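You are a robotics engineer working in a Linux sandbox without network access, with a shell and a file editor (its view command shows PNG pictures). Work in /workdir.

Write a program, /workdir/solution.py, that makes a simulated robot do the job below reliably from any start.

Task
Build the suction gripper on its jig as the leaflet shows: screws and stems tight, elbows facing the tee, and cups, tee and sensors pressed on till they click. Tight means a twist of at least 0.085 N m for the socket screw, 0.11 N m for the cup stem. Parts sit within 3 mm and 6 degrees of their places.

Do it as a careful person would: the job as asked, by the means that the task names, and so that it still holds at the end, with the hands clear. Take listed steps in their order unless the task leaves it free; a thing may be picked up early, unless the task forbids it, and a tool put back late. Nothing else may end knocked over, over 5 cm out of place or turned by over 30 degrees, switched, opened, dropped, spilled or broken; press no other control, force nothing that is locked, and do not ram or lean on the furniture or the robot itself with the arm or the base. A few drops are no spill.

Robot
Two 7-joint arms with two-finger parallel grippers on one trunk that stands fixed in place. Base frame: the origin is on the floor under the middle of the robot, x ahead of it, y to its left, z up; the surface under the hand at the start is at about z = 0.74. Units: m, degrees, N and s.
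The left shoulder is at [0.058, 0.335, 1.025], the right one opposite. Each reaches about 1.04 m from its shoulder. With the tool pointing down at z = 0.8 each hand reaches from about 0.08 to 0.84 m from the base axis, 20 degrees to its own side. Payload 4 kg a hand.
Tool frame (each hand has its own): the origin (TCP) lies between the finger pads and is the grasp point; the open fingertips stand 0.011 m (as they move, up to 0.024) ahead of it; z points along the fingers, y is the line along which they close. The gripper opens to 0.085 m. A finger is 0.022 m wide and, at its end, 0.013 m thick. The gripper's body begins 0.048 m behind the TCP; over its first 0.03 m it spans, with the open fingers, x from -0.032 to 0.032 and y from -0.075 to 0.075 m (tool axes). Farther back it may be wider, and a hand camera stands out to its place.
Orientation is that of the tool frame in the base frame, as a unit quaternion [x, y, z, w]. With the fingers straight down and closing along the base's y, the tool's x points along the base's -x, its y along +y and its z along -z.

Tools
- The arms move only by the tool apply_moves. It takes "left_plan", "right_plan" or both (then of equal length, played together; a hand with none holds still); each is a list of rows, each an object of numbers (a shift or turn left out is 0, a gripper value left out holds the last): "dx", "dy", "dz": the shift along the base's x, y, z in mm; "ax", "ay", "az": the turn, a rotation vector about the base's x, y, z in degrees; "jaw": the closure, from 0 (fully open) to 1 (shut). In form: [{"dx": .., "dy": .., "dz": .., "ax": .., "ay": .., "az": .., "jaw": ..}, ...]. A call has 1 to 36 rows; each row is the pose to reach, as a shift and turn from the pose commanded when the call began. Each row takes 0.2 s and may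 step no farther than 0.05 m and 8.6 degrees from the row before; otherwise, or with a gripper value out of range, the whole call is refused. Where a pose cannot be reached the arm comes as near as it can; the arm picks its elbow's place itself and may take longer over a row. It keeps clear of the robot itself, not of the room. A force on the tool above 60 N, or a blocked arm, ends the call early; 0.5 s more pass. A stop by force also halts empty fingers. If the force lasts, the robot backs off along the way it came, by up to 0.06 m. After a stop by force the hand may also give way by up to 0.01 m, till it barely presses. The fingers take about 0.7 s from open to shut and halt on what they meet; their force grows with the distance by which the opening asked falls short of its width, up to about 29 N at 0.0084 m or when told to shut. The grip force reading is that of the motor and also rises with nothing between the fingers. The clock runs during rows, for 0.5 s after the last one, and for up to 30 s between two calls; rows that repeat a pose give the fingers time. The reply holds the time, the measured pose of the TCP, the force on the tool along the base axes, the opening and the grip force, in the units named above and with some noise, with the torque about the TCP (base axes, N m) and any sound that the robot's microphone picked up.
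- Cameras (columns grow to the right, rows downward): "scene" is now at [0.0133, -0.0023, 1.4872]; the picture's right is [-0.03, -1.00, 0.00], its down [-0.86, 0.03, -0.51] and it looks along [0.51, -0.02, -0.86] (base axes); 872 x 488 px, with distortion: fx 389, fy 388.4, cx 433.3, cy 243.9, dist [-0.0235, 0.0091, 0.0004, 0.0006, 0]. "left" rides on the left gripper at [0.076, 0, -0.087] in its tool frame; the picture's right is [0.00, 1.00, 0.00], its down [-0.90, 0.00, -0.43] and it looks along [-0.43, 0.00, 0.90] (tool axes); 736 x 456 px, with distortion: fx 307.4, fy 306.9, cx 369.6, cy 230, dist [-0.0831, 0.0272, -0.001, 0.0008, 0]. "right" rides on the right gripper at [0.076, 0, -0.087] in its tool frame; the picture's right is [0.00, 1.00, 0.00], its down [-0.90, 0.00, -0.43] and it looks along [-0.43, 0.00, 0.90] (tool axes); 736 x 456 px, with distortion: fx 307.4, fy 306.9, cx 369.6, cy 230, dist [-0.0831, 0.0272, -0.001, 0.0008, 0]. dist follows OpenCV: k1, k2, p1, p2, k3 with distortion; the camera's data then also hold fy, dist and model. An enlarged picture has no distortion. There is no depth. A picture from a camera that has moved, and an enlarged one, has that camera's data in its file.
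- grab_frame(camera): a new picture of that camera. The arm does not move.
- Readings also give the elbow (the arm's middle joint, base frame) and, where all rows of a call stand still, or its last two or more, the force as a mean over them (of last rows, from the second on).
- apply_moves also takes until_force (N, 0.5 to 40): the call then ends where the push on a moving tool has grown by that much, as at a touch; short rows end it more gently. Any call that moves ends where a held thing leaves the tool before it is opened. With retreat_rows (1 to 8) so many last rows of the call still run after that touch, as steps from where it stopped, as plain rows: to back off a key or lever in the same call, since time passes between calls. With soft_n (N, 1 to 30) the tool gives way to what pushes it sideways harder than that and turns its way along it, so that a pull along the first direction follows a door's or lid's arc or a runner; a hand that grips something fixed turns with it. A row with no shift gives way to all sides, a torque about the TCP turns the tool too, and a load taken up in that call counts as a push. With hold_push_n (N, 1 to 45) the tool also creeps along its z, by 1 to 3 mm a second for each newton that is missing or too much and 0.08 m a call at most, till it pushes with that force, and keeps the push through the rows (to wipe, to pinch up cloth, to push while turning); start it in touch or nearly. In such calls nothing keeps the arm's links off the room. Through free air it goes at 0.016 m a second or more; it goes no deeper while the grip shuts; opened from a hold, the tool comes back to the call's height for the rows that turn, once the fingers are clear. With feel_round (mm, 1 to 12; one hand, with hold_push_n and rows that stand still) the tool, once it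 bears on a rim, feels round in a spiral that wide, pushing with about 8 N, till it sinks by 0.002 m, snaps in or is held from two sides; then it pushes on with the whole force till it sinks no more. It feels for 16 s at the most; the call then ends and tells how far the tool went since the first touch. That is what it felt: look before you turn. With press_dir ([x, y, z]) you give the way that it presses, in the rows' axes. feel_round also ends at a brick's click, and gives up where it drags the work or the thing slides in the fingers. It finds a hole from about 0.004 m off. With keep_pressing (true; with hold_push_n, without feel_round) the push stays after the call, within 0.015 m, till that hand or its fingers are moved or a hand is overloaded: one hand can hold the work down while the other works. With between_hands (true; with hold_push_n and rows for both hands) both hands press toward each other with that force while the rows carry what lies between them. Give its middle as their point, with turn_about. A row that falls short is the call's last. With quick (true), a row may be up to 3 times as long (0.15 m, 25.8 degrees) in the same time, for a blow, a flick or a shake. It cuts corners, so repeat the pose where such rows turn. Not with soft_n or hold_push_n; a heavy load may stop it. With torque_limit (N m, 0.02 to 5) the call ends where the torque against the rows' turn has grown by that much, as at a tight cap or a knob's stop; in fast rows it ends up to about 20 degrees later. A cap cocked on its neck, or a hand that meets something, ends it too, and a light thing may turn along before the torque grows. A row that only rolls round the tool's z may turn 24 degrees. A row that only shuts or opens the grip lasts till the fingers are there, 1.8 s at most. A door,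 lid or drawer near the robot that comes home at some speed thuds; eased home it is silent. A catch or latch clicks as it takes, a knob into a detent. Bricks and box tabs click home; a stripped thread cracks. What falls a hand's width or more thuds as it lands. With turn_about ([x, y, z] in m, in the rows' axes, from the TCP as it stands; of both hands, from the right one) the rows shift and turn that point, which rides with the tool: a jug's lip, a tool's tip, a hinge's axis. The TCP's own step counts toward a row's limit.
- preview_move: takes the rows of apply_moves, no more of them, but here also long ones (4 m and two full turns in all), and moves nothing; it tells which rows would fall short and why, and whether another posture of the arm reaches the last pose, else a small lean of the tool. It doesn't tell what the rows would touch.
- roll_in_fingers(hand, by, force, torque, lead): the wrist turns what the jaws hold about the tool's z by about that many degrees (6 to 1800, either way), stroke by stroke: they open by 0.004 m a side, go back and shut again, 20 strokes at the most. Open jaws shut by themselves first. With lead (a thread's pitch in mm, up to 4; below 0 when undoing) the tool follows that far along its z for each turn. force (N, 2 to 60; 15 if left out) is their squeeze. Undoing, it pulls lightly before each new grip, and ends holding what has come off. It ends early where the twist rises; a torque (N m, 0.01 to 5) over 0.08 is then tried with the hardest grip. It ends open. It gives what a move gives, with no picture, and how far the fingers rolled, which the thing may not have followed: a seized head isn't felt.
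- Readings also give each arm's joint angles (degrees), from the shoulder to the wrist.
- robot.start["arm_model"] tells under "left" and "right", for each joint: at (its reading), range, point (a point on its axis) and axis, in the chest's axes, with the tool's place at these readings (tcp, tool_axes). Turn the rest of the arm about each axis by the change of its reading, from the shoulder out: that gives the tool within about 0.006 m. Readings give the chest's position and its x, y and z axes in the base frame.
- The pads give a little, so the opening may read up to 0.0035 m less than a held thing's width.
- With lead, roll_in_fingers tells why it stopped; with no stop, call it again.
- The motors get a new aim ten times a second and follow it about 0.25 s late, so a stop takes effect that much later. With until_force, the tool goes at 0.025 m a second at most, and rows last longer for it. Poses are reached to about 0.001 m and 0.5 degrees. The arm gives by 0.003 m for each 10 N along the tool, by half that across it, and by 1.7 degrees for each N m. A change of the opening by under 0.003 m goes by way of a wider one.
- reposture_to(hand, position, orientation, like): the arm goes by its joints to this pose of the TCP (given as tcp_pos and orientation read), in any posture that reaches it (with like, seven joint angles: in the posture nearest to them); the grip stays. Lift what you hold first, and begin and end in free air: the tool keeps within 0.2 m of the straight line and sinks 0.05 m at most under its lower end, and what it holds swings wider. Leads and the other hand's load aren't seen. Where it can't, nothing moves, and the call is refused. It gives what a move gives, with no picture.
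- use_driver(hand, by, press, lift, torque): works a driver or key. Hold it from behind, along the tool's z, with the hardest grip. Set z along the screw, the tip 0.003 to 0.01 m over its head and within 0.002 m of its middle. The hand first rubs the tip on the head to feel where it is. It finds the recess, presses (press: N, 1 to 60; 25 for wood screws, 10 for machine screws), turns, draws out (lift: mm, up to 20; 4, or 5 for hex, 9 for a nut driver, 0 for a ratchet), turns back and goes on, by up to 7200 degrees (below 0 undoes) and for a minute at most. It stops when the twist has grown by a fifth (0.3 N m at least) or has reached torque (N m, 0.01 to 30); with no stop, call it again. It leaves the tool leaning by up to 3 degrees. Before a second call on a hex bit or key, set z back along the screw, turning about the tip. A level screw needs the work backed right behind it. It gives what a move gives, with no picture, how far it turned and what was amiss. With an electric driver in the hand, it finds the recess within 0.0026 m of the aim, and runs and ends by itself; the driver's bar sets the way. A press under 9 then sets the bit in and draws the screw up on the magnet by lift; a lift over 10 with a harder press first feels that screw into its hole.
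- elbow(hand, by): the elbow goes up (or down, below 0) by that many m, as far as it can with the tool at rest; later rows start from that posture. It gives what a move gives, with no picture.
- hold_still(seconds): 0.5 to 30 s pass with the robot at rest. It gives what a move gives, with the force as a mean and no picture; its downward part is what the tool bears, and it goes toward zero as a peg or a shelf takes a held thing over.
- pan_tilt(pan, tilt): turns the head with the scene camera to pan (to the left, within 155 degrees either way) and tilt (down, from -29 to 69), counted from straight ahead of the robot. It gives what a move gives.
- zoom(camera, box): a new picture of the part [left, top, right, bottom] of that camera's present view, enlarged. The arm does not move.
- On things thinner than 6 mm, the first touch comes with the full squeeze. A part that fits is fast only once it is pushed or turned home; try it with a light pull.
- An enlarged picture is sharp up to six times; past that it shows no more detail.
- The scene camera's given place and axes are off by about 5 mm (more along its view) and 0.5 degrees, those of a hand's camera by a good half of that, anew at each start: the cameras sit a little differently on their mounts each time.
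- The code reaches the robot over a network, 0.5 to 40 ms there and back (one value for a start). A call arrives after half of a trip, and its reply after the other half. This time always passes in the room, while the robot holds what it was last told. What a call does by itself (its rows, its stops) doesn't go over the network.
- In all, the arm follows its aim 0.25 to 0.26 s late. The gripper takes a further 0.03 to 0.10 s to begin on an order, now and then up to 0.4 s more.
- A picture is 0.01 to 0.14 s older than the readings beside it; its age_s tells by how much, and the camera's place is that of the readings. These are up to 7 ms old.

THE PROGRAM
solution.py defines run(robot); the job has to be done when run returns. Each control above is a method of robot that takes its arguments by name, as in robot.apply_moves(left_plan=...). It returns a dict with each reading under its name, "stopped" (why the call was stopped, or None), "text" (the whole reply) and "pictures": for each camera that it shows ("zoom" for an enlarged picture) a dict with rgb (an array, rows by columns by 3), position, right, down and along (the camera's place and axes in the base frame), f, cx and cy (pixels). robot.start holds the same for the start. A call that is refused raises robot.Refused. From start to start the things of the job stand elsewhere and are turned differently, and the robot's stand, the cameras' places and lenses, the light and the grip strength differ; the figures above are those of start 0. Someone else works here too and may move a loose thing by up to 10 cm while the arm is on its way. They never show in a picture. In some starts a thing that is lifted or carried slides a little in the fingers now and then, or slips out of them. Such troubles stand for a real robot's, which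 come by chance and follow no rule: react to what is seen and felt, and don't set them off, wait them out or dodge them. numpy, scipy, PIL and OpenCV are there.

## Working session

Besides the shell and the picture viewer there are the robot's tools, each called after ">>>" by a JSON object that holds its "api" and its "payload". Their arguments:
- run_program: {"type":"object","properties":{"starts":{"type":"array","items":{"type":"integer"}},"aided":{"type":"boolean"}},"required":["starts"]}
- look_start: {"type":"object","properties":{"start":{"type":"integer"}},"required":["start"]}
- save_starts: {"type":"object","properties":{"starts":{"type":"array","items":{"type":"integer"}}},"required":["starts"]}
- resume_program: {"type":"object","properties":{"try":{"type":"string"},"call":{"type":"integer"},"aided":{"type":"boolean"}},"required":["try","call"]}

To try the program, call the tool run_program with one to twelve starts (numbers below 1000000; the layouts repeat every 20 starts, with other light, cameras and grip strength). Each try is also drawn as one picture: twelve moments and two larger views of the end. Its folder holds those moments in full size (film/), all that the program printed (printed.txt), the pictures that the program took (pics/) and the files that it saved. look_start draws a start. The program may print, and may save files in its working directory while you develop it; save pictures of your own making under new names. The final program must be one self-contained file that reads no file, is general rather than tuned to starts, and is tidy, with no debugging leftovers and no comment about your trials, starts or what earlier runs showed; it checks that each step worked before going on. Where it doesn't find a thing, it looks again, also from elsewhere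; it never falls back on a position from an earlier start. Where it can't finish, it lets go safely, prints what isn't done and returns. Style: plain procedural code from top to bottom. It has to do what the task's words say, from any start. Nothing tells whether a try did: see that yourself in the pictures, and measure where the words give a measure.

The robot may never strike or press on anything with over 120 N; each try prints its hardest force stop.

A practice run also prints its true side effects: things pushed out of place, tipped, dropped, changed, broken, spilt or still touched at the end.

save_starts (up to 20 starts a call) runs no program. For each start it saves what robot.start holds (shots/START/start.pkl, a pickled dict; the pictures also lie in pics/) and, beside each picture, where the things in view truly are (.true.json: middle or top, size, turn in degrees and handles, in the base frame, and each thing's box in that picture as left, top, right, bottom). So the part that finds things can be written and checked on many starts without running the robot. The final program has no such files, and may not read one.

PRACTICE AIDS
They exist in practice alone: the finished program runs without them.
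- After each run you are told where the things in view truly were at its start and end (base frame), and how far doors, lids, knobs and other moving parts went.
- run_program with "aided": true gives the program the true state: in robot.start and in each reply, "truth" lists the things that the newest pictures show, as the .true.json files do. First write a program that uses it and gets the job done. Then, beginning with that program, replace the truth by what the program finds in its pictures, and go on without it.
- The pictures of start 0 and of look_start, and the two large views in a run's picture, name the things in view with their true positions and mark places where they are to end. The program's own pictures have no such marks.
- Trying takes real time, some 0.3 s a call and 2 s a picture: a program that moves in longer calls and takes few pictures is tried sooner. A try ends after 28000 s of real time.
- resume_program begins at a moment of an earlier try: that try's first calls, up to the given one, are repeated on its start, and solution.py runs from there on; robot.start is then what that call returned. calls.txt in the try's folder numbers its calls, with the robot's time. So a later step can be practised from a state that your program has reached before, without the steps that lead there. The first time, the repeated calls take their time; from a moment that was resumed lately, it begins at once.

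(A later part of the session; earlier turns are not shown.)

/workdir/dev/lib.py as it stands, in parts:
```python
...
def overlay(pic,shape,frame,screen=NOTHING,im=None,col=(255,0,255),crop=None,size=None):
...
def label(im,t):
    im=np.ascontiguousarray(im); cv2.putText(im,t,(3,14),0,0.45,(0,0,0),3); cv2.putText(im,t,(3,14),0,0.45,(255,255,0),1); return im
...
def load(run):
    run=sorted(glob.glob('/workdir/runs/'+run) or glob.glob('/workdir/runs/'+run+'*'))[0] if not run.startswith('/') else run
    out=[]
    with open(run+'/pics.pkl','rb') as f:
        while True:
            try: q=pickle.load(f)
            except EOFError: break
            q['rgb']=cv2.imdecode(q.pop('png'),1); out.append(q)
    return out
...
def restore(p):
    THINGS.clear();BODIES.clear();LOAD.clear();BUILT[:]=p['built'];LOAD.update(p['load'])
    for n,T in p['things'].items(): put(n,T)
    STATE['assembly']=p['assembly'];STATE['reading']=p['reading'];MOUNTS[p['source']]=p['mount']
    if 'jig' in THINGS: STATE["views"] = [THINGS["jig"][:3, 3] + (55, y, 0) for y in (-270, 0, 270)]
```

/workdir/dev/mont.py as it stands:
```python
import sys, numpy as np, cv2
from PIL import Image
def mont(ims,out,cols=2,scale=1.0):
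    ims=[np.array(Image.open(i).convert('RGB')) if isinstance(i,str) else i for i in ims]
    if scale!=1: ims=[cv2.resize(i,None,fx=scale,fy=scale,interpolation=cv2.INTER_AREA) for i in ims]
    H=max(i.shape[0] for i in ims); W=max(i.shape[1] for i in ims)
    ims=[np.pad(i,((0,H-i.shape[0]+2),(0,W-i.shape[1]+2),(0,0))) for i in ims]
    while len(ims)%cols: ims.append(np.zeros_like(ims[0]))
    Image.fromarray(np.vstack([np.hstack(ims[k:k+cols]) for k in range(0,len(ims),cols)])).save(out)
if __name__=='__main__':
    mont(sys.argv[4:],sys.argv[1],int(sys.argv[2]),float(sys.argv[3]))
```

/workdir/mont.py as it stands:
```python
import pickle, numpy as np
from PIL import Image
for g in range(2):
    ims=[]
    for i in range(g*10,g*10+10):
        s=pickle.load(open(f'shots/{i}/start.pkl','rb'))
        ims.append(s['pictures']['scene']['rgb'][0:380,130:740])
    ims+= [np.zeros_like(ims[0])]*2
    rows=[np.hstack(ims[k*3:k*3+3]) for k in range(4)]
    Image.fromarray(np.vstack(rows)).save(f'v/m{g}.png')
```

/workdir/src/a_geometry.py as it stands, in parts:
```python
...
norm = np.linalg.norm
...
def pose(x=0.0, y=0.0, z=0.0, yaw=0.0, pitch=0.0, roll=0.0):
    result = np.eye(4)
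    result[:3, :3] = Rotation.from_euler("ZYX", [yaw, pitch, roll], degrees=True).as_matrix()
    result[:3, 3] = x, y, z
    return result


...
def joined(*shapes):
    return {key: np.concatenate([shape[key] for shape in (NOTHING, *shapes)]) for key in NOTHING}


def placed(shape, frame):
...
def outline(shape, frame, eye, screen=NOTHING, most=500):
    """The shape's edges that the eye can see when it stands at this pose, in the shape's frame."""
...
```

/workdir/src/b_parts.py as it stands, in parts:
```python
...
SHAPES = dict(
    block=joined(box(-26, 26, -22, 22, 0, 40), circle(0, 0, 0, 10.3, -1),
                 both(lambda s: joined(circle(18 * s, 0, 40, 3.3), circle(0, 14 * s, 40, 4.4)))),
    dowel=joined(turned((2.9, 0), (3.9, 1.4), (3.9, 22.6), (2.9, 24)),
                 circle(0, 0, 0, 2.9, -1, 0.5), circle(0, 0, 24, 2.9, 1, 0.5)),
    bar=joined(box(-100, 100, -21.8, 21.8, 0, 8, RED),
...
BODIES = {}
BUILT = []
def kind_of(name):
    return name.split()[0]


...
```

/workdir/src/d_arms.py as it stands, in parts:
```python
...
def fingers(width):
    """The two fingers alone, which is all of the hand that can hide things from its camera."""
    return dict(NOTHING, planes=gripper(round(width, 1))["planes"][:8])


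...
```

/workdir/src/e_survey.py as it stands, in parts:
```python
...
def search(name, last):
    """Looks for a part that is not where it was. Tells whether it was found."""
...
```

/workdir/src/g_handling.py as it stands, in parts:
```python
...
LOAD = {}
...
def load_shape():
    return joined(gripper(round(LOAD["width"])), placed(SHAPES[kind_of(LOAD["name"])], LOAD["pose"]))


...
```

```bash
cd /workdir; wc runs/020_start0/out.txt; grep -v '  fit ' runs/020_start0/out.txt | cut -c1-190 | head -175
```

```text
  935  8254 52001 runs/020_start0/out.txt
   1.0 > survey #1
   4.9  < calibrate left = 1.00 
   9.7  < calibrate right = 0.99 
   9.7  < find_fixture jig pic5 [450 0] = True 
   9.7  < find_fixture tray pic5 [438.7, 280.0] = True 
  15.4  < measure_fixture tray left = True 
  19.6  < measure_fixture jig left = True 
  19.6  < find_fixture leaflet pic4 [679.6, 50.8] = True 
  19.6  < find_loose_parts [pic6 pic7 pic8] = None 
           jig (409.6 50.8 740.0 y89.9 l0.0) 
           tray (491.2 264.4 740.0 y-3.5 l0.0) 
           leaflet (711.0 -0.2 740.0 y10.9 l0.0) 
           neighbour (409.6 50.8 740.0 y0.0 l0.0) 
           bar (559.7 37.2 756.0 y71.8 l0.0) 
           rest (559.7 37.2 740.0 y71.8 l0.0) 
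           block (431.9 -237.3 740.0 y31.5 l0.0) 
           cup 1 (344.0 -277.0 740.0 y0.0 l0.0) 
           cup 2 (537.5 -175.7 740.0 y0.0 l0.0) 
           elbow 1 (601.1 -129.1 740.0 y-100.4 l0.0) 
           elbow 2 (316.5 34.9 740.0 y118.9 l0.0) 
           spacer 1 (312.4 -7.1 740.0 y0.3 l0.0) 
           spacer 2 (640.7 106.2 740.0 y-0.1 l0.0) 18s
  19.6 < survey = True 21s
  19.6 > build_in #21 block
  19.6  < choose_grip block = [build in right (431.9 -237.3 784.1 y31.5 l180.0) 44.00 14] 
  53.9   < look right block = True (432.2 -236.8 740.0 y30.9 l0.0) TRUE [-0.2, -0.2, 0.0] y-149.0 t0 
  59.9  < pick block [build in right (431.9 -237.3 784.1 y31.5 l180.0) 44.00 14] = True 
  59.9  > insert #31
  64.1   < carry (409.6 50.5 855.3 y89.9 l180.0) = True 
  64.1   < measure_load pic12 = True (-0.2 -0.1 44.6 y-0.1 l179.7) prior (0.2 0.0 44.3 y-0.0 l180.0) TRUE [0.9, -1.1, -0.6] y-90.0 t0 
  64.1   < sight_assembly pic12 block . = None 
  69.9   < push_down 25 5 = None foot (409.6 50.8 780.5 y89.8 l0.4) 
  69.9  < insert = True 
  72.1    < sight_assembly pic13 block . = (409.7 51.9 739.9 y89.9 l0.0) 
  72.1   < seen_on_assembly right block = (409.7 51.7 780.4 y89.9 l0.4) seat (409.7 51.9 782.0 y89.9 l0.0) TRUE [0.3, -1.9, 0.0] y-90.0 t0 
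  72.1  < confirm right block = True 
  72.1 < build_in = True 
  72.1 > build_in #38 dowel 1
  72.1  < choose_grip dowel 1 = [build in left (405.5 215.6 783.8 y-78.5 l180.0) 7.80 14] 
  89.6   < look left dowel 1 = True (407.3 214.9 745.0 y-3.6 l0.0) TRUE [0.7, 0.1, 0.0] y-93.0 t0 
  95.0  < pick dowel 1 [build in left (405.5 215.6 783.8 y-78.5 l180.0) 7.80 14] = True 
  95.0  > insert #48
  98.0   < carry (423.7 51.6 870.0 y-90.1 l180.0) = True 
  98.0   < measure_load pic15 = True (0.4 0.1 39.1 y-75.0 l179.8) prior (-0.0 0.0 39.0 y-75.0 l180.0) TRUE [-0.2, 0.4, 0.0] y-105.0 t1 
  98.0   < sight_assembly pic15 dowel 1 . = None 
 100.6    ! #52 left (423.0 53.0 861.5 y-90.0 l179.8) F [0.3, -0.4, 0.3] op 8.10 stopped in row 5 (left hand): force; the commanded pose now lies on the row's line, as far along as the tool 
 100.6   < push_down 17 5 = None foot (422.9 52.5 822.4 y-15.0 l0.1) 
 102.8   < measure_load pic16 = True (0.3 0.1 39.1 y-75.0 l179.8) prior (-0.0 0.0 39.0 y-75.0 l180.0) TRUE [0.1, -0.9, 0.4] y-105.0 t1 
 102.8   < sight_assembly pic16 dowel 1 . = None 
 107.5    ! #57 left (424.6 50.3 848.3 y-90.0 l179.8) F [-0.2, 0.5, 0.5] op 8.10 stopped in row 15 (left hand): force; the commanded pose now lies on the row's line, as far along as the tool
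 107.5   < push_down 17 5 = None foot (424.5 49.9 809.2 y-15.0 l0.1) 
 107.5  < insert = True 
 109.3    < sight_assembly pic17 dowel 1 . = (411.0 50.2 739.9 y90.6 l0.0) 
 109.3   < seen_on_assembly left dowel 1 = (425.1 50.3 810.1 y90.6 l0.1) seat (425.0 50.3 810.0 y90.6 l0.0) TRUE [-1.0, 0.7, 0.0] y-105.0 t0 
 109.3  < confirm left dowel 1 = True 
 109.3 < build_in = True 
 109.3 > build_in #60 dowel 2
 109.3  < choose_grip dowel 2 = [build in left (460.4 212.2 783.8 y-63.5 l180.0) 7.80 14] 
 114.8   < look left dowel 2 = True (462.5 211.3 745.0 y-3.3 l0.0) TRUE [0.5, -0.3, 0.0] y-93.0 t0 
 120.2  < pick dowel 2 [build in left (460.4 212.2 783.8 y-63.5 l180.0) 7.80 14] = True 
 120.2  > insert #69
 123.4   < carry (397.1 50.0 869.9 y-29.4 l180.0) = True 
 123.4   < measure_load pic19 = True (-0.1 0.1 38.9 y-60.0 l179.9) prior (-0.1 -0.0 38.9 y-60.0 l180.0) TRUE [0.4, -0.3, 0.1] y-60.0 t1 
 123.4   < sight_assembly pic19 dowel 2 . = None 
 126.3    ! #73 left (397.9 50.2 860.8 y-29.7 l179.7) F [-0.1, 0.8, 0.5] op 8.00 stopped in row 7 (left hand): force; the commanded pose now lies on the row's line, as far along as the tool 
 126.3   < push_down 17 5 = None foot (397.9 50.0 821.9 y30.3 l0.4) 
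 128.5   < measure_load pic20 = True (6.0 0.1 39.9 y-61.2 l162.0) prior (6.0 -0.0 39.9 y-61.2 l162.0) TRUE [-1.2, 1.5, 1.5] y-60.0 t1 
 128.5   < sight_assembly pic20 dowel 2 . = None 
 132.3    ! #78 left (403.4 46.2 859.8 y-29.2 l161.7) F [0.2, 0.1, 0.3] op 8.00 stopped in row 9 (left hand): force; the commanded pose now lies on the row's line, as far along as the tool g
 132.3   < push_down 17 5 = None foot (397.5 49.7 820.0 y30.7 l0.4) 
 134.5   < measure_load pic21 = True (-0.6 0.1 39.6 y-60.0 l180.0) prior (-0.7 -0.0 39.6 y-60.0 l180.0) TRUE [-0.4, -0.3, -0.1] y-61.0 t18 
 134.5   < sight_assembly pic21 dowel 2 . = None 
 139.8    ! #83 left (396.8 49.0 850.2 y-29.3 l179.6) F [-3.3, 0.6, 1.6] op 8.00 stopped in row 15 (left hand): force; the commanded pose now lies on the row's line, as far along as the tool
 139.8   < push_down 17 5 = None foot (396.0 49.3 810.6 y30.7 l0.3) 
 139.8  < insert = True 
 142.2    < sight_assembly pic22 dowel 2 . = (410.4 50.8 739.9 y90.9 l0.0) 
 142.2   < seen_on_assembly left dowel 2 = (396.4 50.5 809.7 y90.8 l0.1) seat (396.4 50.5 810.0 y90.9 l0.0) TRUE [-0.4, -0.5, 0.0] y-60.0 t0 
 142.2  < confirm left dowel 2 = True 
 142.2 < build_in = True 
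 142.2 > build_in #86 bar
 142.2  < choose_grip bar = [build in left (559.7 37.2 779.4 y-108.2 l180.0) 43.60 14] 
 150.9   < look left bar = True (561.9 36.1 756.0 y71.5 l0.0) TRUE [-0.9, -0.1, 0.0] y-108.0 t0 
 157.0  < pick bar [build in left (559.7 37.2 779.4 y-108.2 l180.0) 43.60 14] = True 
 157.0  > insert #95
 160.0   < carry (410.4 50.9 866.0 y-89.1 l180.0) = True 
 160.0   < measure_load pic24 = True (0.1 -0.1 23.3 y180.0 l179.8) prior (0.1 -0.0 23.0 y-180.0 l180.0) TRUE [-0.4, -0.2, 0.9] y-89.0 t0 
 160.0   < sight_assembly pic24 bar . = None 
 164.8    ! #99 left (410.6 50.7 844.5 y-89.0 l179.8) F [0.2, -0.8, -2.2] op 44.10 stopped in row 15 (left hand): force; the commanded pose now lies on the row's line, as far along as the to
 164.8   < push_down 17 5 = None foot (410.7 50.5 821.2 y91.0 l0.4) 
 164.8  < insert = True 
 166.6    < sight_assembly pic25 bar . = (411.2 49.9 739.9 y90.9 l0.0) 
 166.6   < seen_on_assembly left bar = (411.0 49.9 822.4 y90.9 l0.1) seat (411.2 49.9 822.0 y90.9 l0.0) TRUE [-1.2, 1.1, 0.0] y-89.0 t0 
 166.6  < confirm left bar = True 
 166.6 < build_in = True 
 166.6 > build_in #102 screw 1
 166.6  < choose_grip screw 1 = [build in left (408.9 269.5 783.9 y41.5 l180.0) 9.60 14] 
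 176.8   < look left screw 1 = True (410.7 268.9 745.0 y-3.4 l0.0) TRUE [0.3, 0.1, 0.0] y-93.0 t0 
 182.0  < pick screw 1 [build in left (408.9 269.5 783.9 y41.5 l180.0) 9.60 14] = True 
 182.0  > insert #111
 185.9   < carry (411.4 32.0 877.7 y60.9 l180.0) = True 
 185.9   < measure_load pic27 = True (-0.6 -0.0 38.6 y45.0 l179.9) prior (-0.1 -0.0 38.7 y45.0 l180.0) TRUE [0.8, -0.6, -0.5] y-74.0 t1 
 185.9   < sight_assembly pic27 screw 1 . = None 
 190.1    ! #115 left (410.4 31.0 859.4 y61.1 l179.7) F [-0.5, 0.5, 0.2] op 9.70 stopped in row 13 (left hand): force; the commanded pose now lies on the row's line, as far along as the tool
 190.1   < push_down 19 5 = None foot (409.9 30.6 820.8 y16.1 l0.3) 
 198.2    ! #116 left (410.1 32.1 858.6 y125.7 l179.9) F [-2.3, 1.0, 5.0] op 9.70  {'hold_push_n': 4.0}
 203.6    < is_fast left = True 
 203.6   < start_thread left = True 
 203.6  < insert = True 
 203.6  > run_down #121 left screw 1
 244.2  < run_down = None 
 244.2  > tighten #133 left screw 1
 328.8   ! #177 left (410.3 25.7 855.3 y94.8 l179.6) F [-0.7, 0.8, 0.2] op 9.90 stopped in row 6 (left hand): the torque grew by the amount asked one 
 329.6   twist 0.03 yaw -87.73 op 9.90
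 330.3   twist 0.05 yaw -89.76 op 9.90
 331.0   twist 0.01 yaw -92.35 op 9.90
 331.7   twist -0.02 yaw -94.94 op 9.90
 332.5   twist 0.03 yaw -97.54 op 9.90
 333.2   twist -0.01 yaw -99.98 op 9.90
 333.9   twist 0.01 yaw -102.34 op 9.90
 334.7   twist -0.00 yaw -104.86 op 9.90
 335.4   twist -0.01 yaw -107.50 op 9.90
 336.1   twist 0.04 yaw -110.11 op 9.90
 336.8   twist 0.03 yaw -112.43 op 9.90
 337.6   twist 0.04 yaw -114.75 op 9.90
 338.3   twist 0.01 yaw -117.48 op 9.90
 423.6   ! #234 left (407.9 21.6 857.4 y72.5 l179.5) F [-1.8, 0.4, 0.3] op 8.50 stopped in row 17 (left hand): the torque grew by the amount asked one 
 424.3   twist 0.03 yaw -109.38 op 8.50
 425.0   twist 0.03 yaw -111.86 op 8.50
 425.7   twist 0.07 yaw -114.34 op 8.50
 426.5   twist 0.06 yaw -116.91 op 8.60
 431.3   ! #242 left (413.0 24.0 856.2 y106.4 l179.8) F [-0.5, -1.1, 0.5] op 9.60 stopped in row 3 (left hand): the torque grew by the amount asked one 
 432.0   twist 0.09 yaw -76.03 op 9.60
 432.7   twist 0.06 yaw -78.48 op 9.60
 433.5   twist 0.07 yaw -81.24 op 9.60
 434.2   twist 0.06 yaw -83.51 op 9.60
 435.0   twist 0.09 yaw -86.11 op 9.60
 436.5   twist 0.03 yaw -88.54 op 9.60
 437.2   twist 0.03 yaw -91.13 op 10.10
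 438.0   twist 0.10 yaw -93.56 op 10.10
 438.7   twist 0.09 yaw -95.84 op 10.10
 439.4   twist 0.06 yaw -98.60 op 9.60
 440.1   twist 0.03 yaw -101.20 op 9.60
 440.9   twist 0.03 yaw -103.65 op 9.60
 441.6   twist -0.00 yaw -106.26 op 9.60
 442.3   twist 0.01 yaw -108.64 op 9.60
 443.8   twist 0.02 yaw -111.35 op 9.60
 444.5   twist -0.01 yaw -113.83 op 8.80
 445.3   twist -0.06 yaw -116.15 op 8.80
 449.9   ! #263 left (412.8 24.7 854.5 y100.0 l179.5) F [-0.8, -0.3, 0.7] op 9.30 stopped in row 3 (left hand): the torque grew by the amount asked one 
 450.6   twist 0.01 yaw -82.46 op 9.30
 451.3   twist 0.05 yaw -84.89 op 9.30
 452.0   twist 0.09 yaw -87.08 op 9.30
 452.8   twist 0.10 yaw -89.67 op 9.30
 453.5   twist 0.08 yaw -92.19 op 9.80
 454.2   twist 0.10 yaw -94.78 op 9.80
 455.1   twist 0.05 yaw -97.54 op 9.80
 455.8   twist 0.06 yaw -99.65 op 9.80
 456.5   twist 0.05 yaw -102.50 op 9.80
 457.2   twist 0.04 yaw -104.79 op 9.80
 458.0   twist 0.01 yaw -107.50 op 9.80
 458.7   twist -0.07 yaw -109.95 op 9.10
 459.4   twist -0.03 yaw -112.59 op 9.10
 460.1   twist -0.03 yaw -115.00 op 9.10
 460.9   twist -0.04 yaw -117.74 op 8.70
 466.5   ! #282 left (412.6 25.5 855.7 y113.3 l179.7) F [0.8, -0.4, 0.7] op 8.60 stopped in row 3 (left hand): the torque grew by the amount asked one 
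 467.3   twist 0.16 yaw -68.65 op 8.60
 468.3   twist 0.08 yaw -69.06 op 8.60
 469.3   twist 0.07 yaw -69.06 op 8.60
 470.0   twist 0.12 yaw -71.61 op 8.60
 471.1   twist 0.07 yaw -71.70 op 8.60
 471.8   twist 0.10 yaw -73.90 op 8.60
 472.5   twist 0.12 yaw -76.19 op 8.60
 473.5   twist 0.06 yaw -76.44 op 8.60
 474.2   twist 0.08 yaw -78.97 op 9.50
 475.0   twist 0.14 yaw -81.24 op 9.50
```

```bash
cd /workdir && cat > dev/sl.sh <<'EOF'
#!/bin/sh
# compact log: dev/sl.sh RUN [from_t] [to_t]
python3 - "$@" <<'PY'
import sys,re,glob
f=sorted(glob.glob('/workdir/runs/'+sys.argv[1]) or glob.glob('/workdir/runs/'+sys.argv[1]+'*'))[0]+'/out.txt'
a=float(sys.argv[2]) if len(sys.argv)>2 else 0; b=float(sys.argv[3]) if len(sys.argv)>3 else 1e9
drop=re.compile(sys.argv[4] if len(sys.argv)>4 else '^$'); tw=[]; t=0
for l in open(f):
    try: t=float(l[:6])
    except ValueError: pass
    if not a<=t<=b or drop.search(l): continue
    if ' twist ' in l[:20]:
        w=l.split(); tw.append('%d'%round(float(w[2])*100)); continue
    if tw: print('        tw',' '.join(tw)); tw=[]
    l=re.sub(r'stopped in row \d+ \(\w+ hand\): ','',l.rstrip()); l=re.sub(r'; the commanded.*| by the amount asked.*','',l)
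    l=re.sub(r'\[(build in|set down|hand over) (\w+) \(.*?\) ',r'[\1 \2 ',l) if '< pick' in l else l
    print(re.sub(' +',' ',l.replace(' l180.0','').replace(' l0.0',''))[:200])
PY
EOF
chmod +x dev/sl.sh; dev/sl.sh 020 466 1350 '  fit |choose_grip|< carry|< pick|< build_in|< confirm|< insert|push_down'
```

```text
 466.5 ! #282 left (412.6 25.5 855.7 y113.3 l179.7) F [0.8, -0.4, 0.7] op 8.60 the torque grew
        tw 16 8 7 12 7 10 12 6 8 14 6 15 8 5 9 11 10 8 14 9 4 8 6 6 1 4 4 -1 2
 495.1 ! #315 left (413.2 25.4 856.1 y106.6 l179.7) F [0.3, -1.4, 0.1] op 8.80 the torque grew
        tw 14 5 13 8 11 8 15 11 7 8 16 7 7 12 8 7 8 10 12 8 7 12 12 9
 515.8 < tighten = True
 517.7 < sight_assembly pic28 screw 1 . = (409.7 51.1 740.0 y89.0)
 517.7 < seen_on_assembly left screw 1 = (409.5 33.0 816.0 y89.0 l0.2) seat (409.3 33.1 816.0 y89.0) TRUE [0.7, -1.1, 0.0] y74.0 t0
 517.7 > build_in #342 screw 2
 526.8 < look left screw 2 = True (413.5 322.9 745.0 y-3.3) TRUE [0.5, -0.9, 0.0] y-94.0 t0
 532.0 > insert #351
 536.0 < measure_load pic30 = True (-0.1 0.0 38.8 y135.0 l179.9) prior (-0.4 0.0 38.7 y135.0) TRUE [0.3, -0.8, 0.9] y-166.0 t0
 536.0 < sight_assembly pic30 screw 2 . = None
 540.1 ! #355 left (410.2 68.9 860.8 y58.8 l179.7) F [0.1, -0.3, 0.8] op 9.50 force
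 548.2 ! #356 left (410.0 68.7 860.5 y123.9 l179.7) F [0.7, -0.4, 3.0] op 8.40 {'hold_push_n': 4.0}
 552.5 < is_fast left = True
 552.5 < start_thread left = True
 552.5 > run_down #360 left screw 2
 602.1 < run_down = None
 602.1 > tighten #374 left screw 2
 699.8 ! #426 left (412.1 76.9 855.7 y86.8 l179.3) F [-0.8, -1.1, -0.6] op 8.70 the torque grew
        tw 15 1 15 5 10 7 15 6 11 10 14 14 14
 717.6 ! #443 left (411.1 76.1 856.4 y74.9 l179.8) F [-0.9, 0.2, 0.7] op 8.70 the torque grew
        tw 15 7 12 13 14 7 12
 730.0 ! #454 left (412.1 77.8 855.7 y73.3 l179.6) F [0.2, 1.0, 0.9] op 8.70 the torque grew
        tw 12 19 10 13
 733.5 < tighten = True
 735.6 < sight_assembly pic31 screw 2 . = (411.3 50.9 740.0 y88.9)
 735.6 < seen_on_assembly left screw 2 = (412.0 68.8 815.5 y88.8 l0.3) seat (411.7 68.9 816.0 y88.9) TRUE [-0.7, -0.9, 0.0] y-17.0 t0
 735.6 > build_in #461 stem 1
 745.0 < look left stem 1 = True (465.6 265.1 747.0 y-4.4) TRUE [0.4, -0.1, 0.0] y-94.0 t0
 750.4 > insert #470
 754.7 < measure_load pic33 = True (0.6 -0.1 52.5 y90.0 l179.7) prior (-0.0 0.0 52.4 y90.0) TRUE [0.0, -1.0, 0.0] y-120.0 t0
 754.7 < sight_assembly pic33 stem 1 . = None
 757.7 ! #474 left (410.8 -5.3 882.6 y59.1 l179.6) F [-0.2, -0.1, 1.8] op 8.80 force
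 759.9 < measure_load pic34 = True (0.6 -0.1 52.5 y90.0 l179.7) prior (-0.0 0.0 52.4 y90.0) TRUE [-0.8, 0.2, -1.3] y-121.0 t0
 759.9 < sight_assembly pic34 stem 1 . = None
 762.7 ! #479 left (409.7 -3.6 882.8 y58.4 l179.8) F [0.6, -0.2, 1.1] op 8.80 force
 765.0 < measure_load pic35 = True (0.6 -0.1 52.5 y90.0 l179.7) prior (-0.0 0.0 52.4 y90.0) TRUE [-0.7, -1.0, -1.5] y-120.0 t0
 765.0 < sight_assembly pic35 stem 1 . = None
 768.4 ! #484 left (409.2 -5.4 880.0 y58.9 l179.6) F [-0.7, 1.8, 1.3] op 8.80 force
 776.4 ! #485 left (409.8 -5.4 878.9 y124.2 l179.6) F [0.1, -1.2, 3.7] op 8.80 {'hold_push_n': 4.0}
 781.9 < is_fast left = True
 781.9 < start_thread left = True
 781.9 > run_down #490 left stem 1
 828.6 < run_down = None
 828.6 > tighten #503 left stem 1
 834.9 ! #507 left (411.2 -4.7 861.4 y-47.5 l179.7) F [-1.2, -1.1, 0.0] op 19.60 the torque grew
        tw 15 8 13 9 9 7 1 -1 -6 -10 0 11 17 16 19 17 19 20 16 21 18 23
 852.4 < tighten = True
 854.5 < sight_assembly pic36 stem 1 . = (410.4 49.9 740.0 y89.0)
 854.5 < seen_on_assembly left stem 1 = (409.4 -5.1 823.1 y91.6 l0.1) seat (409.5 -5.1 822.5 y89.0) TRUE [-0.5, 0.1, 0.5] y-118.0 t0
 854.5 > build_in #532 stem 2
 867.0 < look left stem 2 = True (468.5 319.2 747.0 y-4.0) TRUE [0.5, -0.2, 0.0] y-94.0 t0
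 872.3 > insert #541
 875.9 < measure_load pic38 = True (0.1 -0.0 51.9 y90.0 l179.8) prior (0.1 -0.0 52.0 y90.0) TRUE [-0.1, -0.8, 0.6] y-121.0 t0
 875.9 < sight_assembly pic38 stem 2 . = None
 878.8 ! #545 left (411.9 103.4 881.7 y58.8 l179.9) F [-1.0, 0.2, 0.9] op 8.80 force
 881.0 < measure_load pic39 = True (0.1 -0.1 51.9 y90.0 l179.8) prior (0.1 -0.0 52.0 y90.0) TRUE [-1.3, 1.0, 0.3] y-120.0 t1
 881.0 < sight_assembly pic39 stem 2 . = None
 884.3 ! #550 left (411.6 106.1 878.1 y59.5 l179.5) F [-1.0, -0.6, 0.3] op 8.80 force
 892.5 ! #551 left (411.8 105.8 877.6 y124.3 l179.6) F [-0.9, 0.4, 2.2] op 8.80 {'hold_push_n': 4.0}
 896.8 < is_fast left = True
 896.8 < start_thread left = True
 896.8 > run_down #555 left stem 2
 942.7 < run_down = None
 942.7 > tighten #568 left stem 2
 948.8 ! #572 left (410.4 106.1 860.4 y-46.4 l179.9) F [-1.1, -0.2, -0.2] op 19.90 the torque grew
        tw 13 19 11 17 14 12 10 7 3 3 3 -2 -2 -13 -7 13 18 19 15 17 31 33 34
 966.7 < tighten = True
 968.6 < sight_assembly pic40 stem 2 . = (410.3 49.8 740.0 y88.5)
 968.6 < seen_on_assembly left stem 2 = (411.7 104.8 822.9 y89.0) seat (411.8 104.8 822.5 y88.5) TRUE [-0.8, 1.2, 0.5] y-120.0 t0
 968.6 > build_in #598 elbow 1
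 988.6 < look right elbow 1 = True (601.5 -129.0 740.0 y-98.8) TRUE [0.5, -1.1, -0.5] y-100.0 t0
 994.0 > insert #608
1000.5 < measure_load pic42 = True (0.1 -6.8 24.7 y90.1 l179.9) prior (0.5 -7.0 24.7 y90.0) TRUE [-0.4, -0.0, -0.3] y89.0 t0
1000.5 < sight_assembly pic42 elbow 1 . = None
1010.0 < sight_assembly pic43 elbow 1 . = (410.6 50.9 740.0 y88.4)
1010.0 < seen_on_assembly right elbow 1 = (409.1 -4.1 841.8 y88.8) seat (409.0 -4.1 842.5 y88.4) TRUE [-0.2, -0.9, 0.0] y89.0 t0
1010.0 > build_in #616 elbow 2
1023.0 < look left elbow 2 = True (317.3 32.9 740.0 y118.5) TRUE [0.0, 0.9, -0.5] y118.0 t0
1028.4 > insert #626
1034.3 < measure_load pic45 = True (-1.1 -6.8 25.3 y90.0 l179.9) prior (-0.1 -7.0 25.4 y90.0) TRUE [0.1, -0.6, 0.4] y-92.0 t1
1034.3 < sight_assembly pic45 elbow 2 . = None
1037.5 ! #630 left (414.4 98.4 894.3 y-1.5 l179.9) F [-2.8, -0.8, 0.2] op 31.50 force
1044.7 < sight_assembly pic46 elbow 2 . = (410.7 51.2 739.9 y88.8)
1044.7 < seen_on_assembly left elbow 2 = (411.9 106.4 841.7 y-91.9 l0.1) seat (411.9 106.2 842.5 y-91.2) TRUE [-0.7, -0.2, 0.0] y-91.0 t0
1044.7 > build_in #634 spacer 1
1055.1 < look left spacer 1 = True (312.2 -8.1 740.0 y-0.2) TRUE [0.8, 0.1, -0.0] y-120.0 t0
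1060.3 > insert #643
1063.6 < measure_load pic48 = True (-1.8 -0.0 27.0 y-150.0 l179.9) prior (-1.6 0.0 27.0 y-150.0) TRUE [-1.2, -1.3, 1.5] y-60.0 t0
1063.6 < sight_assembly pic48 spacer 1 . = None
1070.9 < sight_assembly pic49 spacer 1 . = (410.6 49.9 740.0 y88.9)
1070.9 < seen_on_assembly left spacer 1 = (409.4 -5.0 854.8 y88.8 l0.1) seat (409.6 -5.0 855.5 y88.9) TRUE [-0.6, 0.0, -0.5] y-60.0 t0
1070.9 > build_in #650 spacer 2
1077.4 < look left spacer 2 = False (640.7 106.2 740.0 y-0.1) TRUE [1.3, -1.2, -0.0] y146.0 t0
1078.6 > search #656 spacer 2 [640.7, 106.2, 745.0]
1089.7 sightings [pic51] 0.54 (640.7 106.2 740.0 y0.0)
1089.7 > examine #660 spacer 2 [640.7, 106.2, 745.0]
1100.5 sightings [pic52] 0.69 (641.9 105.0 740.0 y0.0)
1100.5 sightings [pic53]
1100.5 < examine = True (642.2 104.8 739.3 y-0.8 l1.8) TRUE [-0.3, 0.1, 0.7] y146.0 t0
1100.5 < search = True 2s
1100.5 > search #668 spacer 2 [642.3, 104.9, 744.3]
1111.0 sightings [pic54] 0.65 (642.3 104.9 740.0 y0.0)
1111.0 > examine #672 spacer 2 [642.3, 104.9, 745.0]
1121.6 sightings [pic55] 0.67 (642.3 104.9 740.0 y0.0)
1121.6 sightings [pic56]
1121.6 < examine = True (642.8 104.4 738.6 y0.1 l2.2) TRUE [-0.7, 0.5, 1.4] y146.0 t0
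1121.6 < search = True
1121.6 > search #680 spacer 2 [642.7, 104.5, 743.6]
1130.8 sightings [pic57] 0.67 (642.7 104.5 740.0 y0.0)
1130.8 > examine #684 spacer 2 [642.7, 104.5, 745.0]
1141.3 sightings [pic58] 0.70 (641.4 104.5 740.0 y0.0)
1141.3 sightings [pic59]
1141.3 < examine = True (642.3 104.4 739.1 y-0.0 l2.4) TRUE [-0.4, 0.4, 0.9] y146.0 t0
1141.3 < search = True
1141.3 > search #692 spacer 2 [642.4, 104.6, 744.1]
1150.8 sightings [pic60] 0.69 (642.4 104.6 740.0 y0.0)
1150.8 > examine #696 spacer 2 [642.4, 104.6, 745.0]
1161.5 sightings [pic61] 0.69 (642.4 105.9 740.0 y0.0)
1161.5 sightings [pic62]
1161.5 < examine = True (642.4 105.2 738.7 y-0.2 l4.0) TRUE [-0.7, -0.4, 1.3] y146.0 t0
1161.5 < search = True
1161.5 > search #704 spacer 2 [642.7, 105.4, 743.7]
1170.4 sightings [pic63] 0.70 (642.7 105.4 740.0 y0.0)
1170.4 > examine #708 spacer 2 [642.7, 105.4, 745.0]
1180.9 sightings [pic64] 0.72 (642.7 104.2 740.0 y0.0)
1180.9 sightings [pic65]
1180.9 < examine = True (642.8 104.2 739.5 y0.5 l2.3) TRUE [-0.6, 0.7, 0.5] y146.0 t0
1180.9 < search = True
1188.0 < look left spacer 2 = True (641.5 105.2 739.5 y0.2 l2.3) TRUE [0.7, -0.3, 0.5] y146.0 t0
1193.2 > insert #725
1197.2 < measure_load pic67 = True (0.9 -0.0 26.0 y-45.0 l179.7) prior (0.0 0.0 25.7 y-45.0) TRUE [0.4, -0.8, 0.4] y100.0 t2
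1197.2 < sight_assembly pic67 spacer 2 . = None
1204.5 < sight_assembly pic68 spacer 2 . = (409.7 50.2 740.0 y88.3)
1204.5 < seen_on_assembly left spacer 2 = (411.4 105.2 853.3 y88.2 l0.1) seat (411.3 105.2 855.5 y88.3) TRUE [-0.3, -0.2, -0.5] y100.0 t0
1220.1 < look left spacer 2 = True (411.5 107.4 853.3 y88.1 l0.1) TRUE [-0.5, -2.4, 1.7] y100.0 t0
1227.5 > set_down #741
1236.2 > examine #745 spacer 2 [405.0, -138.7, 748.0] 30
1256.9 sightings [pic70] 0.70 (405.0 -142.4 740.0 y0.0)
1256.9 sightings [pic71] 0.70 (403.8 -142.4 740.0 y0.0)
1256.9 < examine = False
1256.9 < set_down = False
1256.9 > search #754 spacer 2 [410.7, 81.9, 760.0]
1270.2 sightings [pic72]
1275.8 sightings [pic73 pic74 pic75] 0.61 (403.7 -142.5 740.0 y0.0)
1275.8 > examine #764 spacer 2 [403.7, -142.5, 745.0]
1288.3 sightings [pic76] 0.73 (405.0 -143.7 740.0 y0.0)
1288.3 sightings [pic77]
1288.3 < examine = True (404.2 -143.2 739.5 y-0.4 l2.2) TRUE [1.0, 0.2, 0.5] y95.0 t0
1288.3 < search = True 2s
1296.1 < look right spacer 2 = True (404.2 -142.2 739.5 y-0.4 l2.2) TRUE [1.0, -0.7, 0.5] y95.0 t0
1301.3 > insert #780
1305.7 < measure_load pic79 = True (-0.5 0.0 25.8 y30.0) prior (0.1 -0.0 25.8 y30.0) TRUE [0.8, 1.3, 1.0] y155.0 t2
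1305.7 < sight_assembly pic79 spacer 2 . = None
1313.0 < sight_assembly pic80 spacer 2 . = (409.3 51.5 739.9 y88.5)
1313.0 < seen_on_assembly right spacer 2 = None seat (410.7 106.5 855.5 y88.5) TRUE [0.3, -0.5, -0.5] y156.0 t0
1313.0 > search #787 spacer 2 [411.2, 105.0, 760.0]
1326.8 sightings [pic81]
1332.9 sightings [pic82 pic83 pic84] 0.21 (419.7 123.6 838.0 y-135.0 l90.0)
1332.9 > examine #797 spacer 2 [416.2, 120.0, 838.0]
1349.8 sightings [pic85]
1349.8 sightings [pic86]
1349.8 < examine = False
1349.8 sightings [pic82 pic83 pic84] 0.61 (543.7 275.0 755.0 y0.0) 0.38 (646.1 356.8 748.0 y-45.0 l90.0) 0.28 (568.0 345.1 748.0 y-141.3 l90.0)
1349.8 > examine #804 spacer 2 [543.7, 275.0, 760.0]
```

```bash
cd /workdir && grep 'fit sight_assembly' runs/020_start0/out.txt | head -40 | awk '{printf "%s %s; ", $4,$6}'; cat > dev/t2.py <<'EOF'
exec(open('/workdir/dev/lib.py').read())
P=load('020')
ims=[]
for i in (12,15,24,27,33,42):
    p=P[i]; restore(p); name=LOAD['name']
    names=['jig'] if name in('block','bar') else BUILT
    sh=joined(*(BODIES[n] for n in names)); scr=placed(load_shape(),p['tool'])
    im=overlay(p,sh,np.eye(4),placed(joined(fingers(p['opening']),placed(SHAPES[kind_of(name)],LOAD['pose'])),p['tool']))
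    print(i,len(outline(sh,np.eye(4),p['camera'][:3,3],scr)))
    im=overlay(p,SHAPES[kind_of(name)],p['tool']@LOAD['pose'],placed(fingers(p['opening']),p['tool']),im=im,col=(0,255,0))
    ims.append(label(im,'%d %s'%(i,name)))
mont(ims,'v/a.png',2)
EOF
python3 dev/t2.py
```

```text
[pic12] 0.00; [pic13] 0.61; [pic15] 0.00; [pic16] 0.00; [pic17] 0.87; [pic19] 0.00; [pic20] 0.00; [pic21] 0.00; [pic22] 0.81; [pic24] 0.00; [pic25] 0.94; [pic27] 0.00; [pic28] 0.76; [pic30] 0.00; [pic31] 0.72; [pic33] 0.00; [pic34] 0.00; [pic35] 0.00; [pic36] 0.66; [pic38] 0.00; [pic39] 0.00; [pic40] 0.59; [pic42] 0.00; [pic43] 0.63; [pic45] 0.00; [pic46] 0.68; [pic48] 0.00; [pic49] 0.70; [pic67] 0.00; [pic68] 0.65; [pic79] 0.00; [pic80] 0.71; 12 0
15 0
24 0
27 0
33 0
42 0
```

View /workdir/v/a.png

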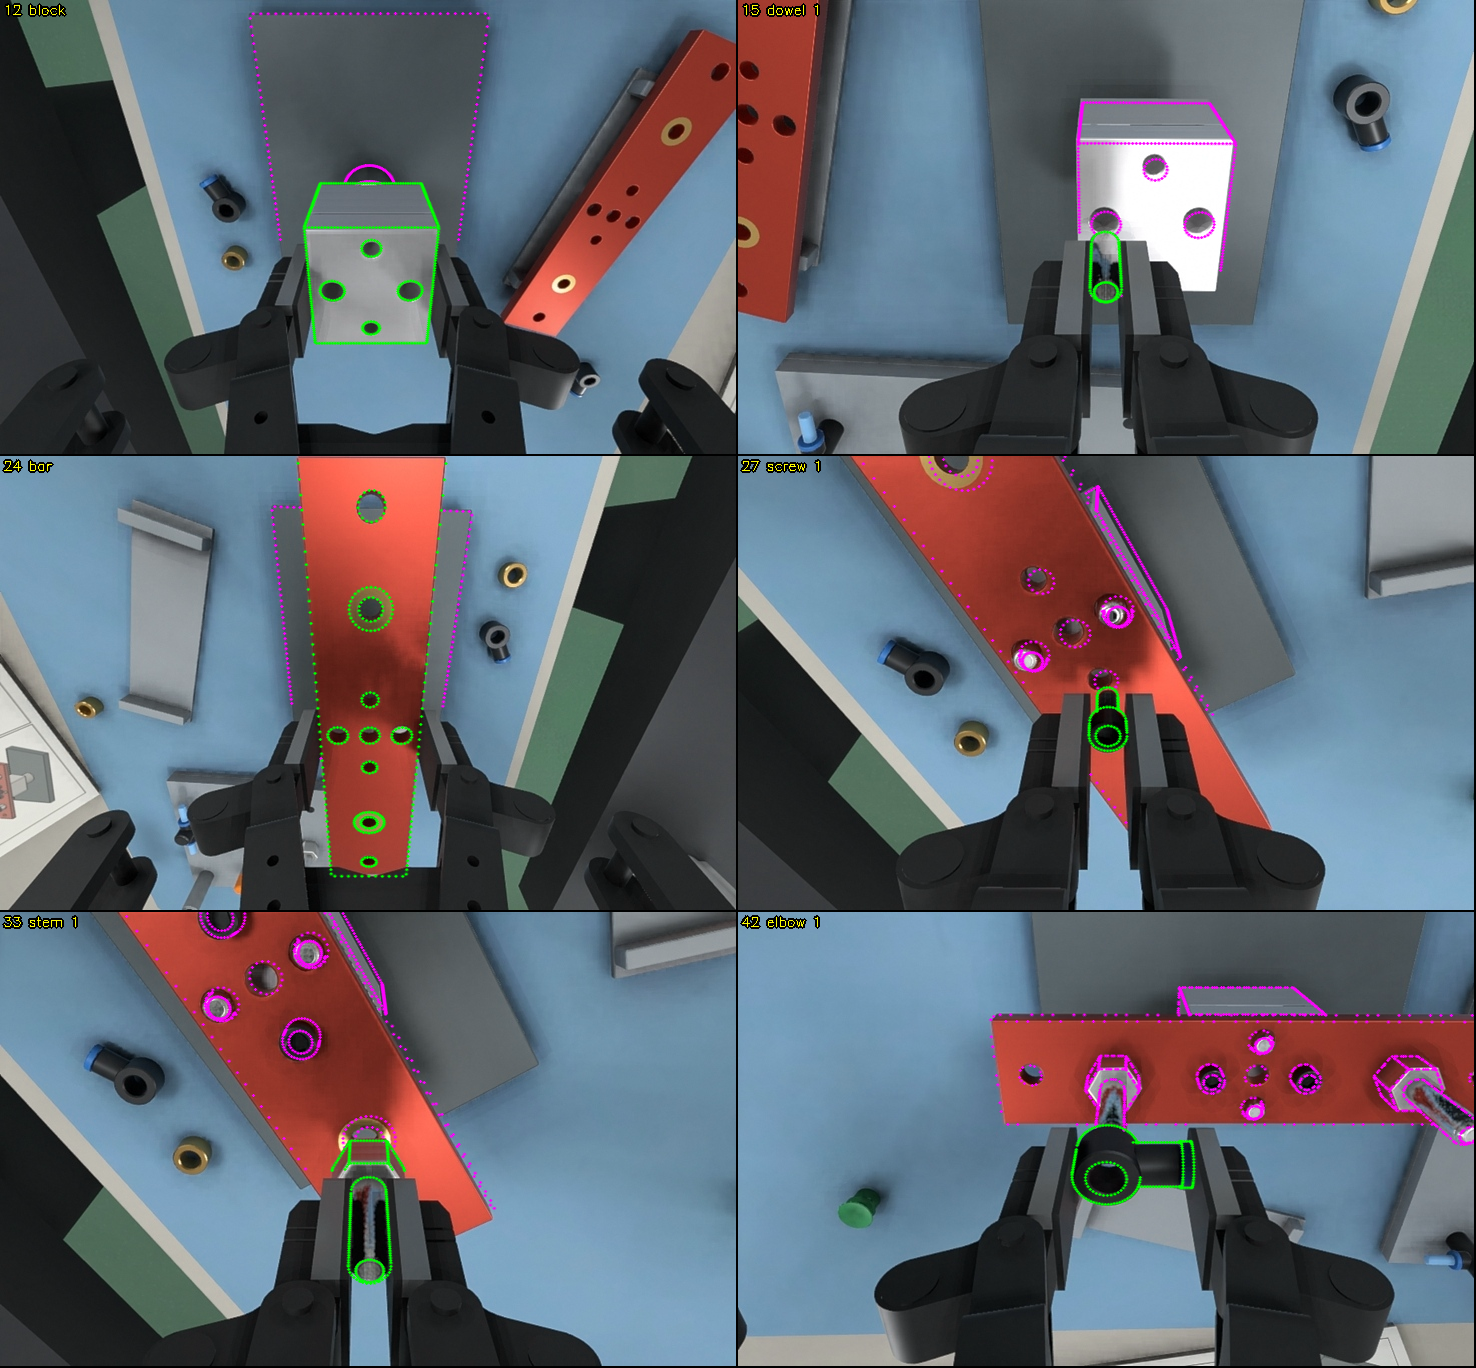

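```bash
cd /workdir && cat > dev/t2.py <<'EOF'
exec(open('/workdir/dev/lib.py').read())
P=load('020')
ims=[]
def tr(p,word,near):
    c=[t for t in p['truth'] if t['name'].endswith(word)]
    t=min(c,key=lambda t:norm(np.array(t['centre'])*1000-near)); return t
for i,near in ((47,(313,-8,745)),(49,(410,-5,860)),(50,(642,105,745)),(52,(642,105,745)),(53,(642,105,745)),(68,(410,105,860)),(70,(405,-142,745)),(71,(405,-142,745)),(77,(405,-142,745)),(80,(410,105,860))):
    p=P[i]; restore(p)
    try: t=tr(p,'spacer',np.array(near))
    except ValueError: t=dict(centre=np.array(near)/1000)
    F=pose(*(np.array(t['centre'])*1000-(0,0,5)))
    ims.append(label(overlay(p,SHAPES['spacer'],F,crop=2.2,size=290),'%d'%i))
mont(ims,'v/a.png',5)
EOF
python3 dev/t2.py;  dev/sl.sh 020 1070 1257 'choose|carry' | grep -E 'fit (look|examine|fitted_part|seen)|choose' | head -24 | awk '{printf "%s %s %s %s; ", $3,$4,$5,$NF}'; grep choose_grip runs/020_start0/out.txt | grep spacer | head
```

```text
seen_on_assembly [pic49] share 0.82; look [pic50] share 0.36; fitted_part [pic52 pic53] 0.54; fitted_part [pic52] share 0.55; fitted_part [pic53] share 0.59; fitted_part [pic55 pic56] 0.64; fitted_part [pic55] share 0.71; fitted_part [pic56] share 0.57; fitted_part [pic58 pic59] 0.41; fitted_part [pic58] share 0.60; fitted_part [pic59] share 0.55; fitted_part [pic61 pic62] 0.52; fitted_part [pic61] share 0.65; fitted_part [pic62] share 0.57; fitted_part [pic64 pic65] 0.65; fitted_part [pic64] share 0.72; fitted_part [pic65] share 0.58; look [pic66] share 0.50; seen_on_assembly [pic68] share 0.83; look [pic69] share 0.88; fitted_part [pic70 pic71] 0.43; fitted_part [pic70] share 0.37; fitted_part [pic71] share 0.49; fitted_part [pic70 pic71] 0.45; 1044.7  < choose_grip spacer 1 = [build in left (312.4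 -7.1 765.8 y-149.7 l180.0) 16.00 14] 
1070.9  < choose_grip spacer 2 = [build in left (640.7 106.2 765.8 y-30.1 l180.0) 16.00 14] 
1100.5  < choose_grip spacer 2 = None 3s
1121.6  < choose_grip spacer 2 = None 
1141.3  < choose_grip spacer 2 = None 
1161.5  < choose_grip spacer 2 = None 
1180.9  < choose_grip spacer 2 = [build in left (642.0 104.8 765.4 y-44.5 l177.7) 16.00 14] 
1204.5  < choose_grip spacer 2 = [set down left (411.0 92.1 880.9 y-91.8 l150.0) 16.00 14] 10s
1288.3  < choose_grip spacer 2 = [build in right (403.2 -143.5 765.4 y29.6 l177.8) 16.00 14] 
1542.6  < choose_grip spacer 2 = None 
```

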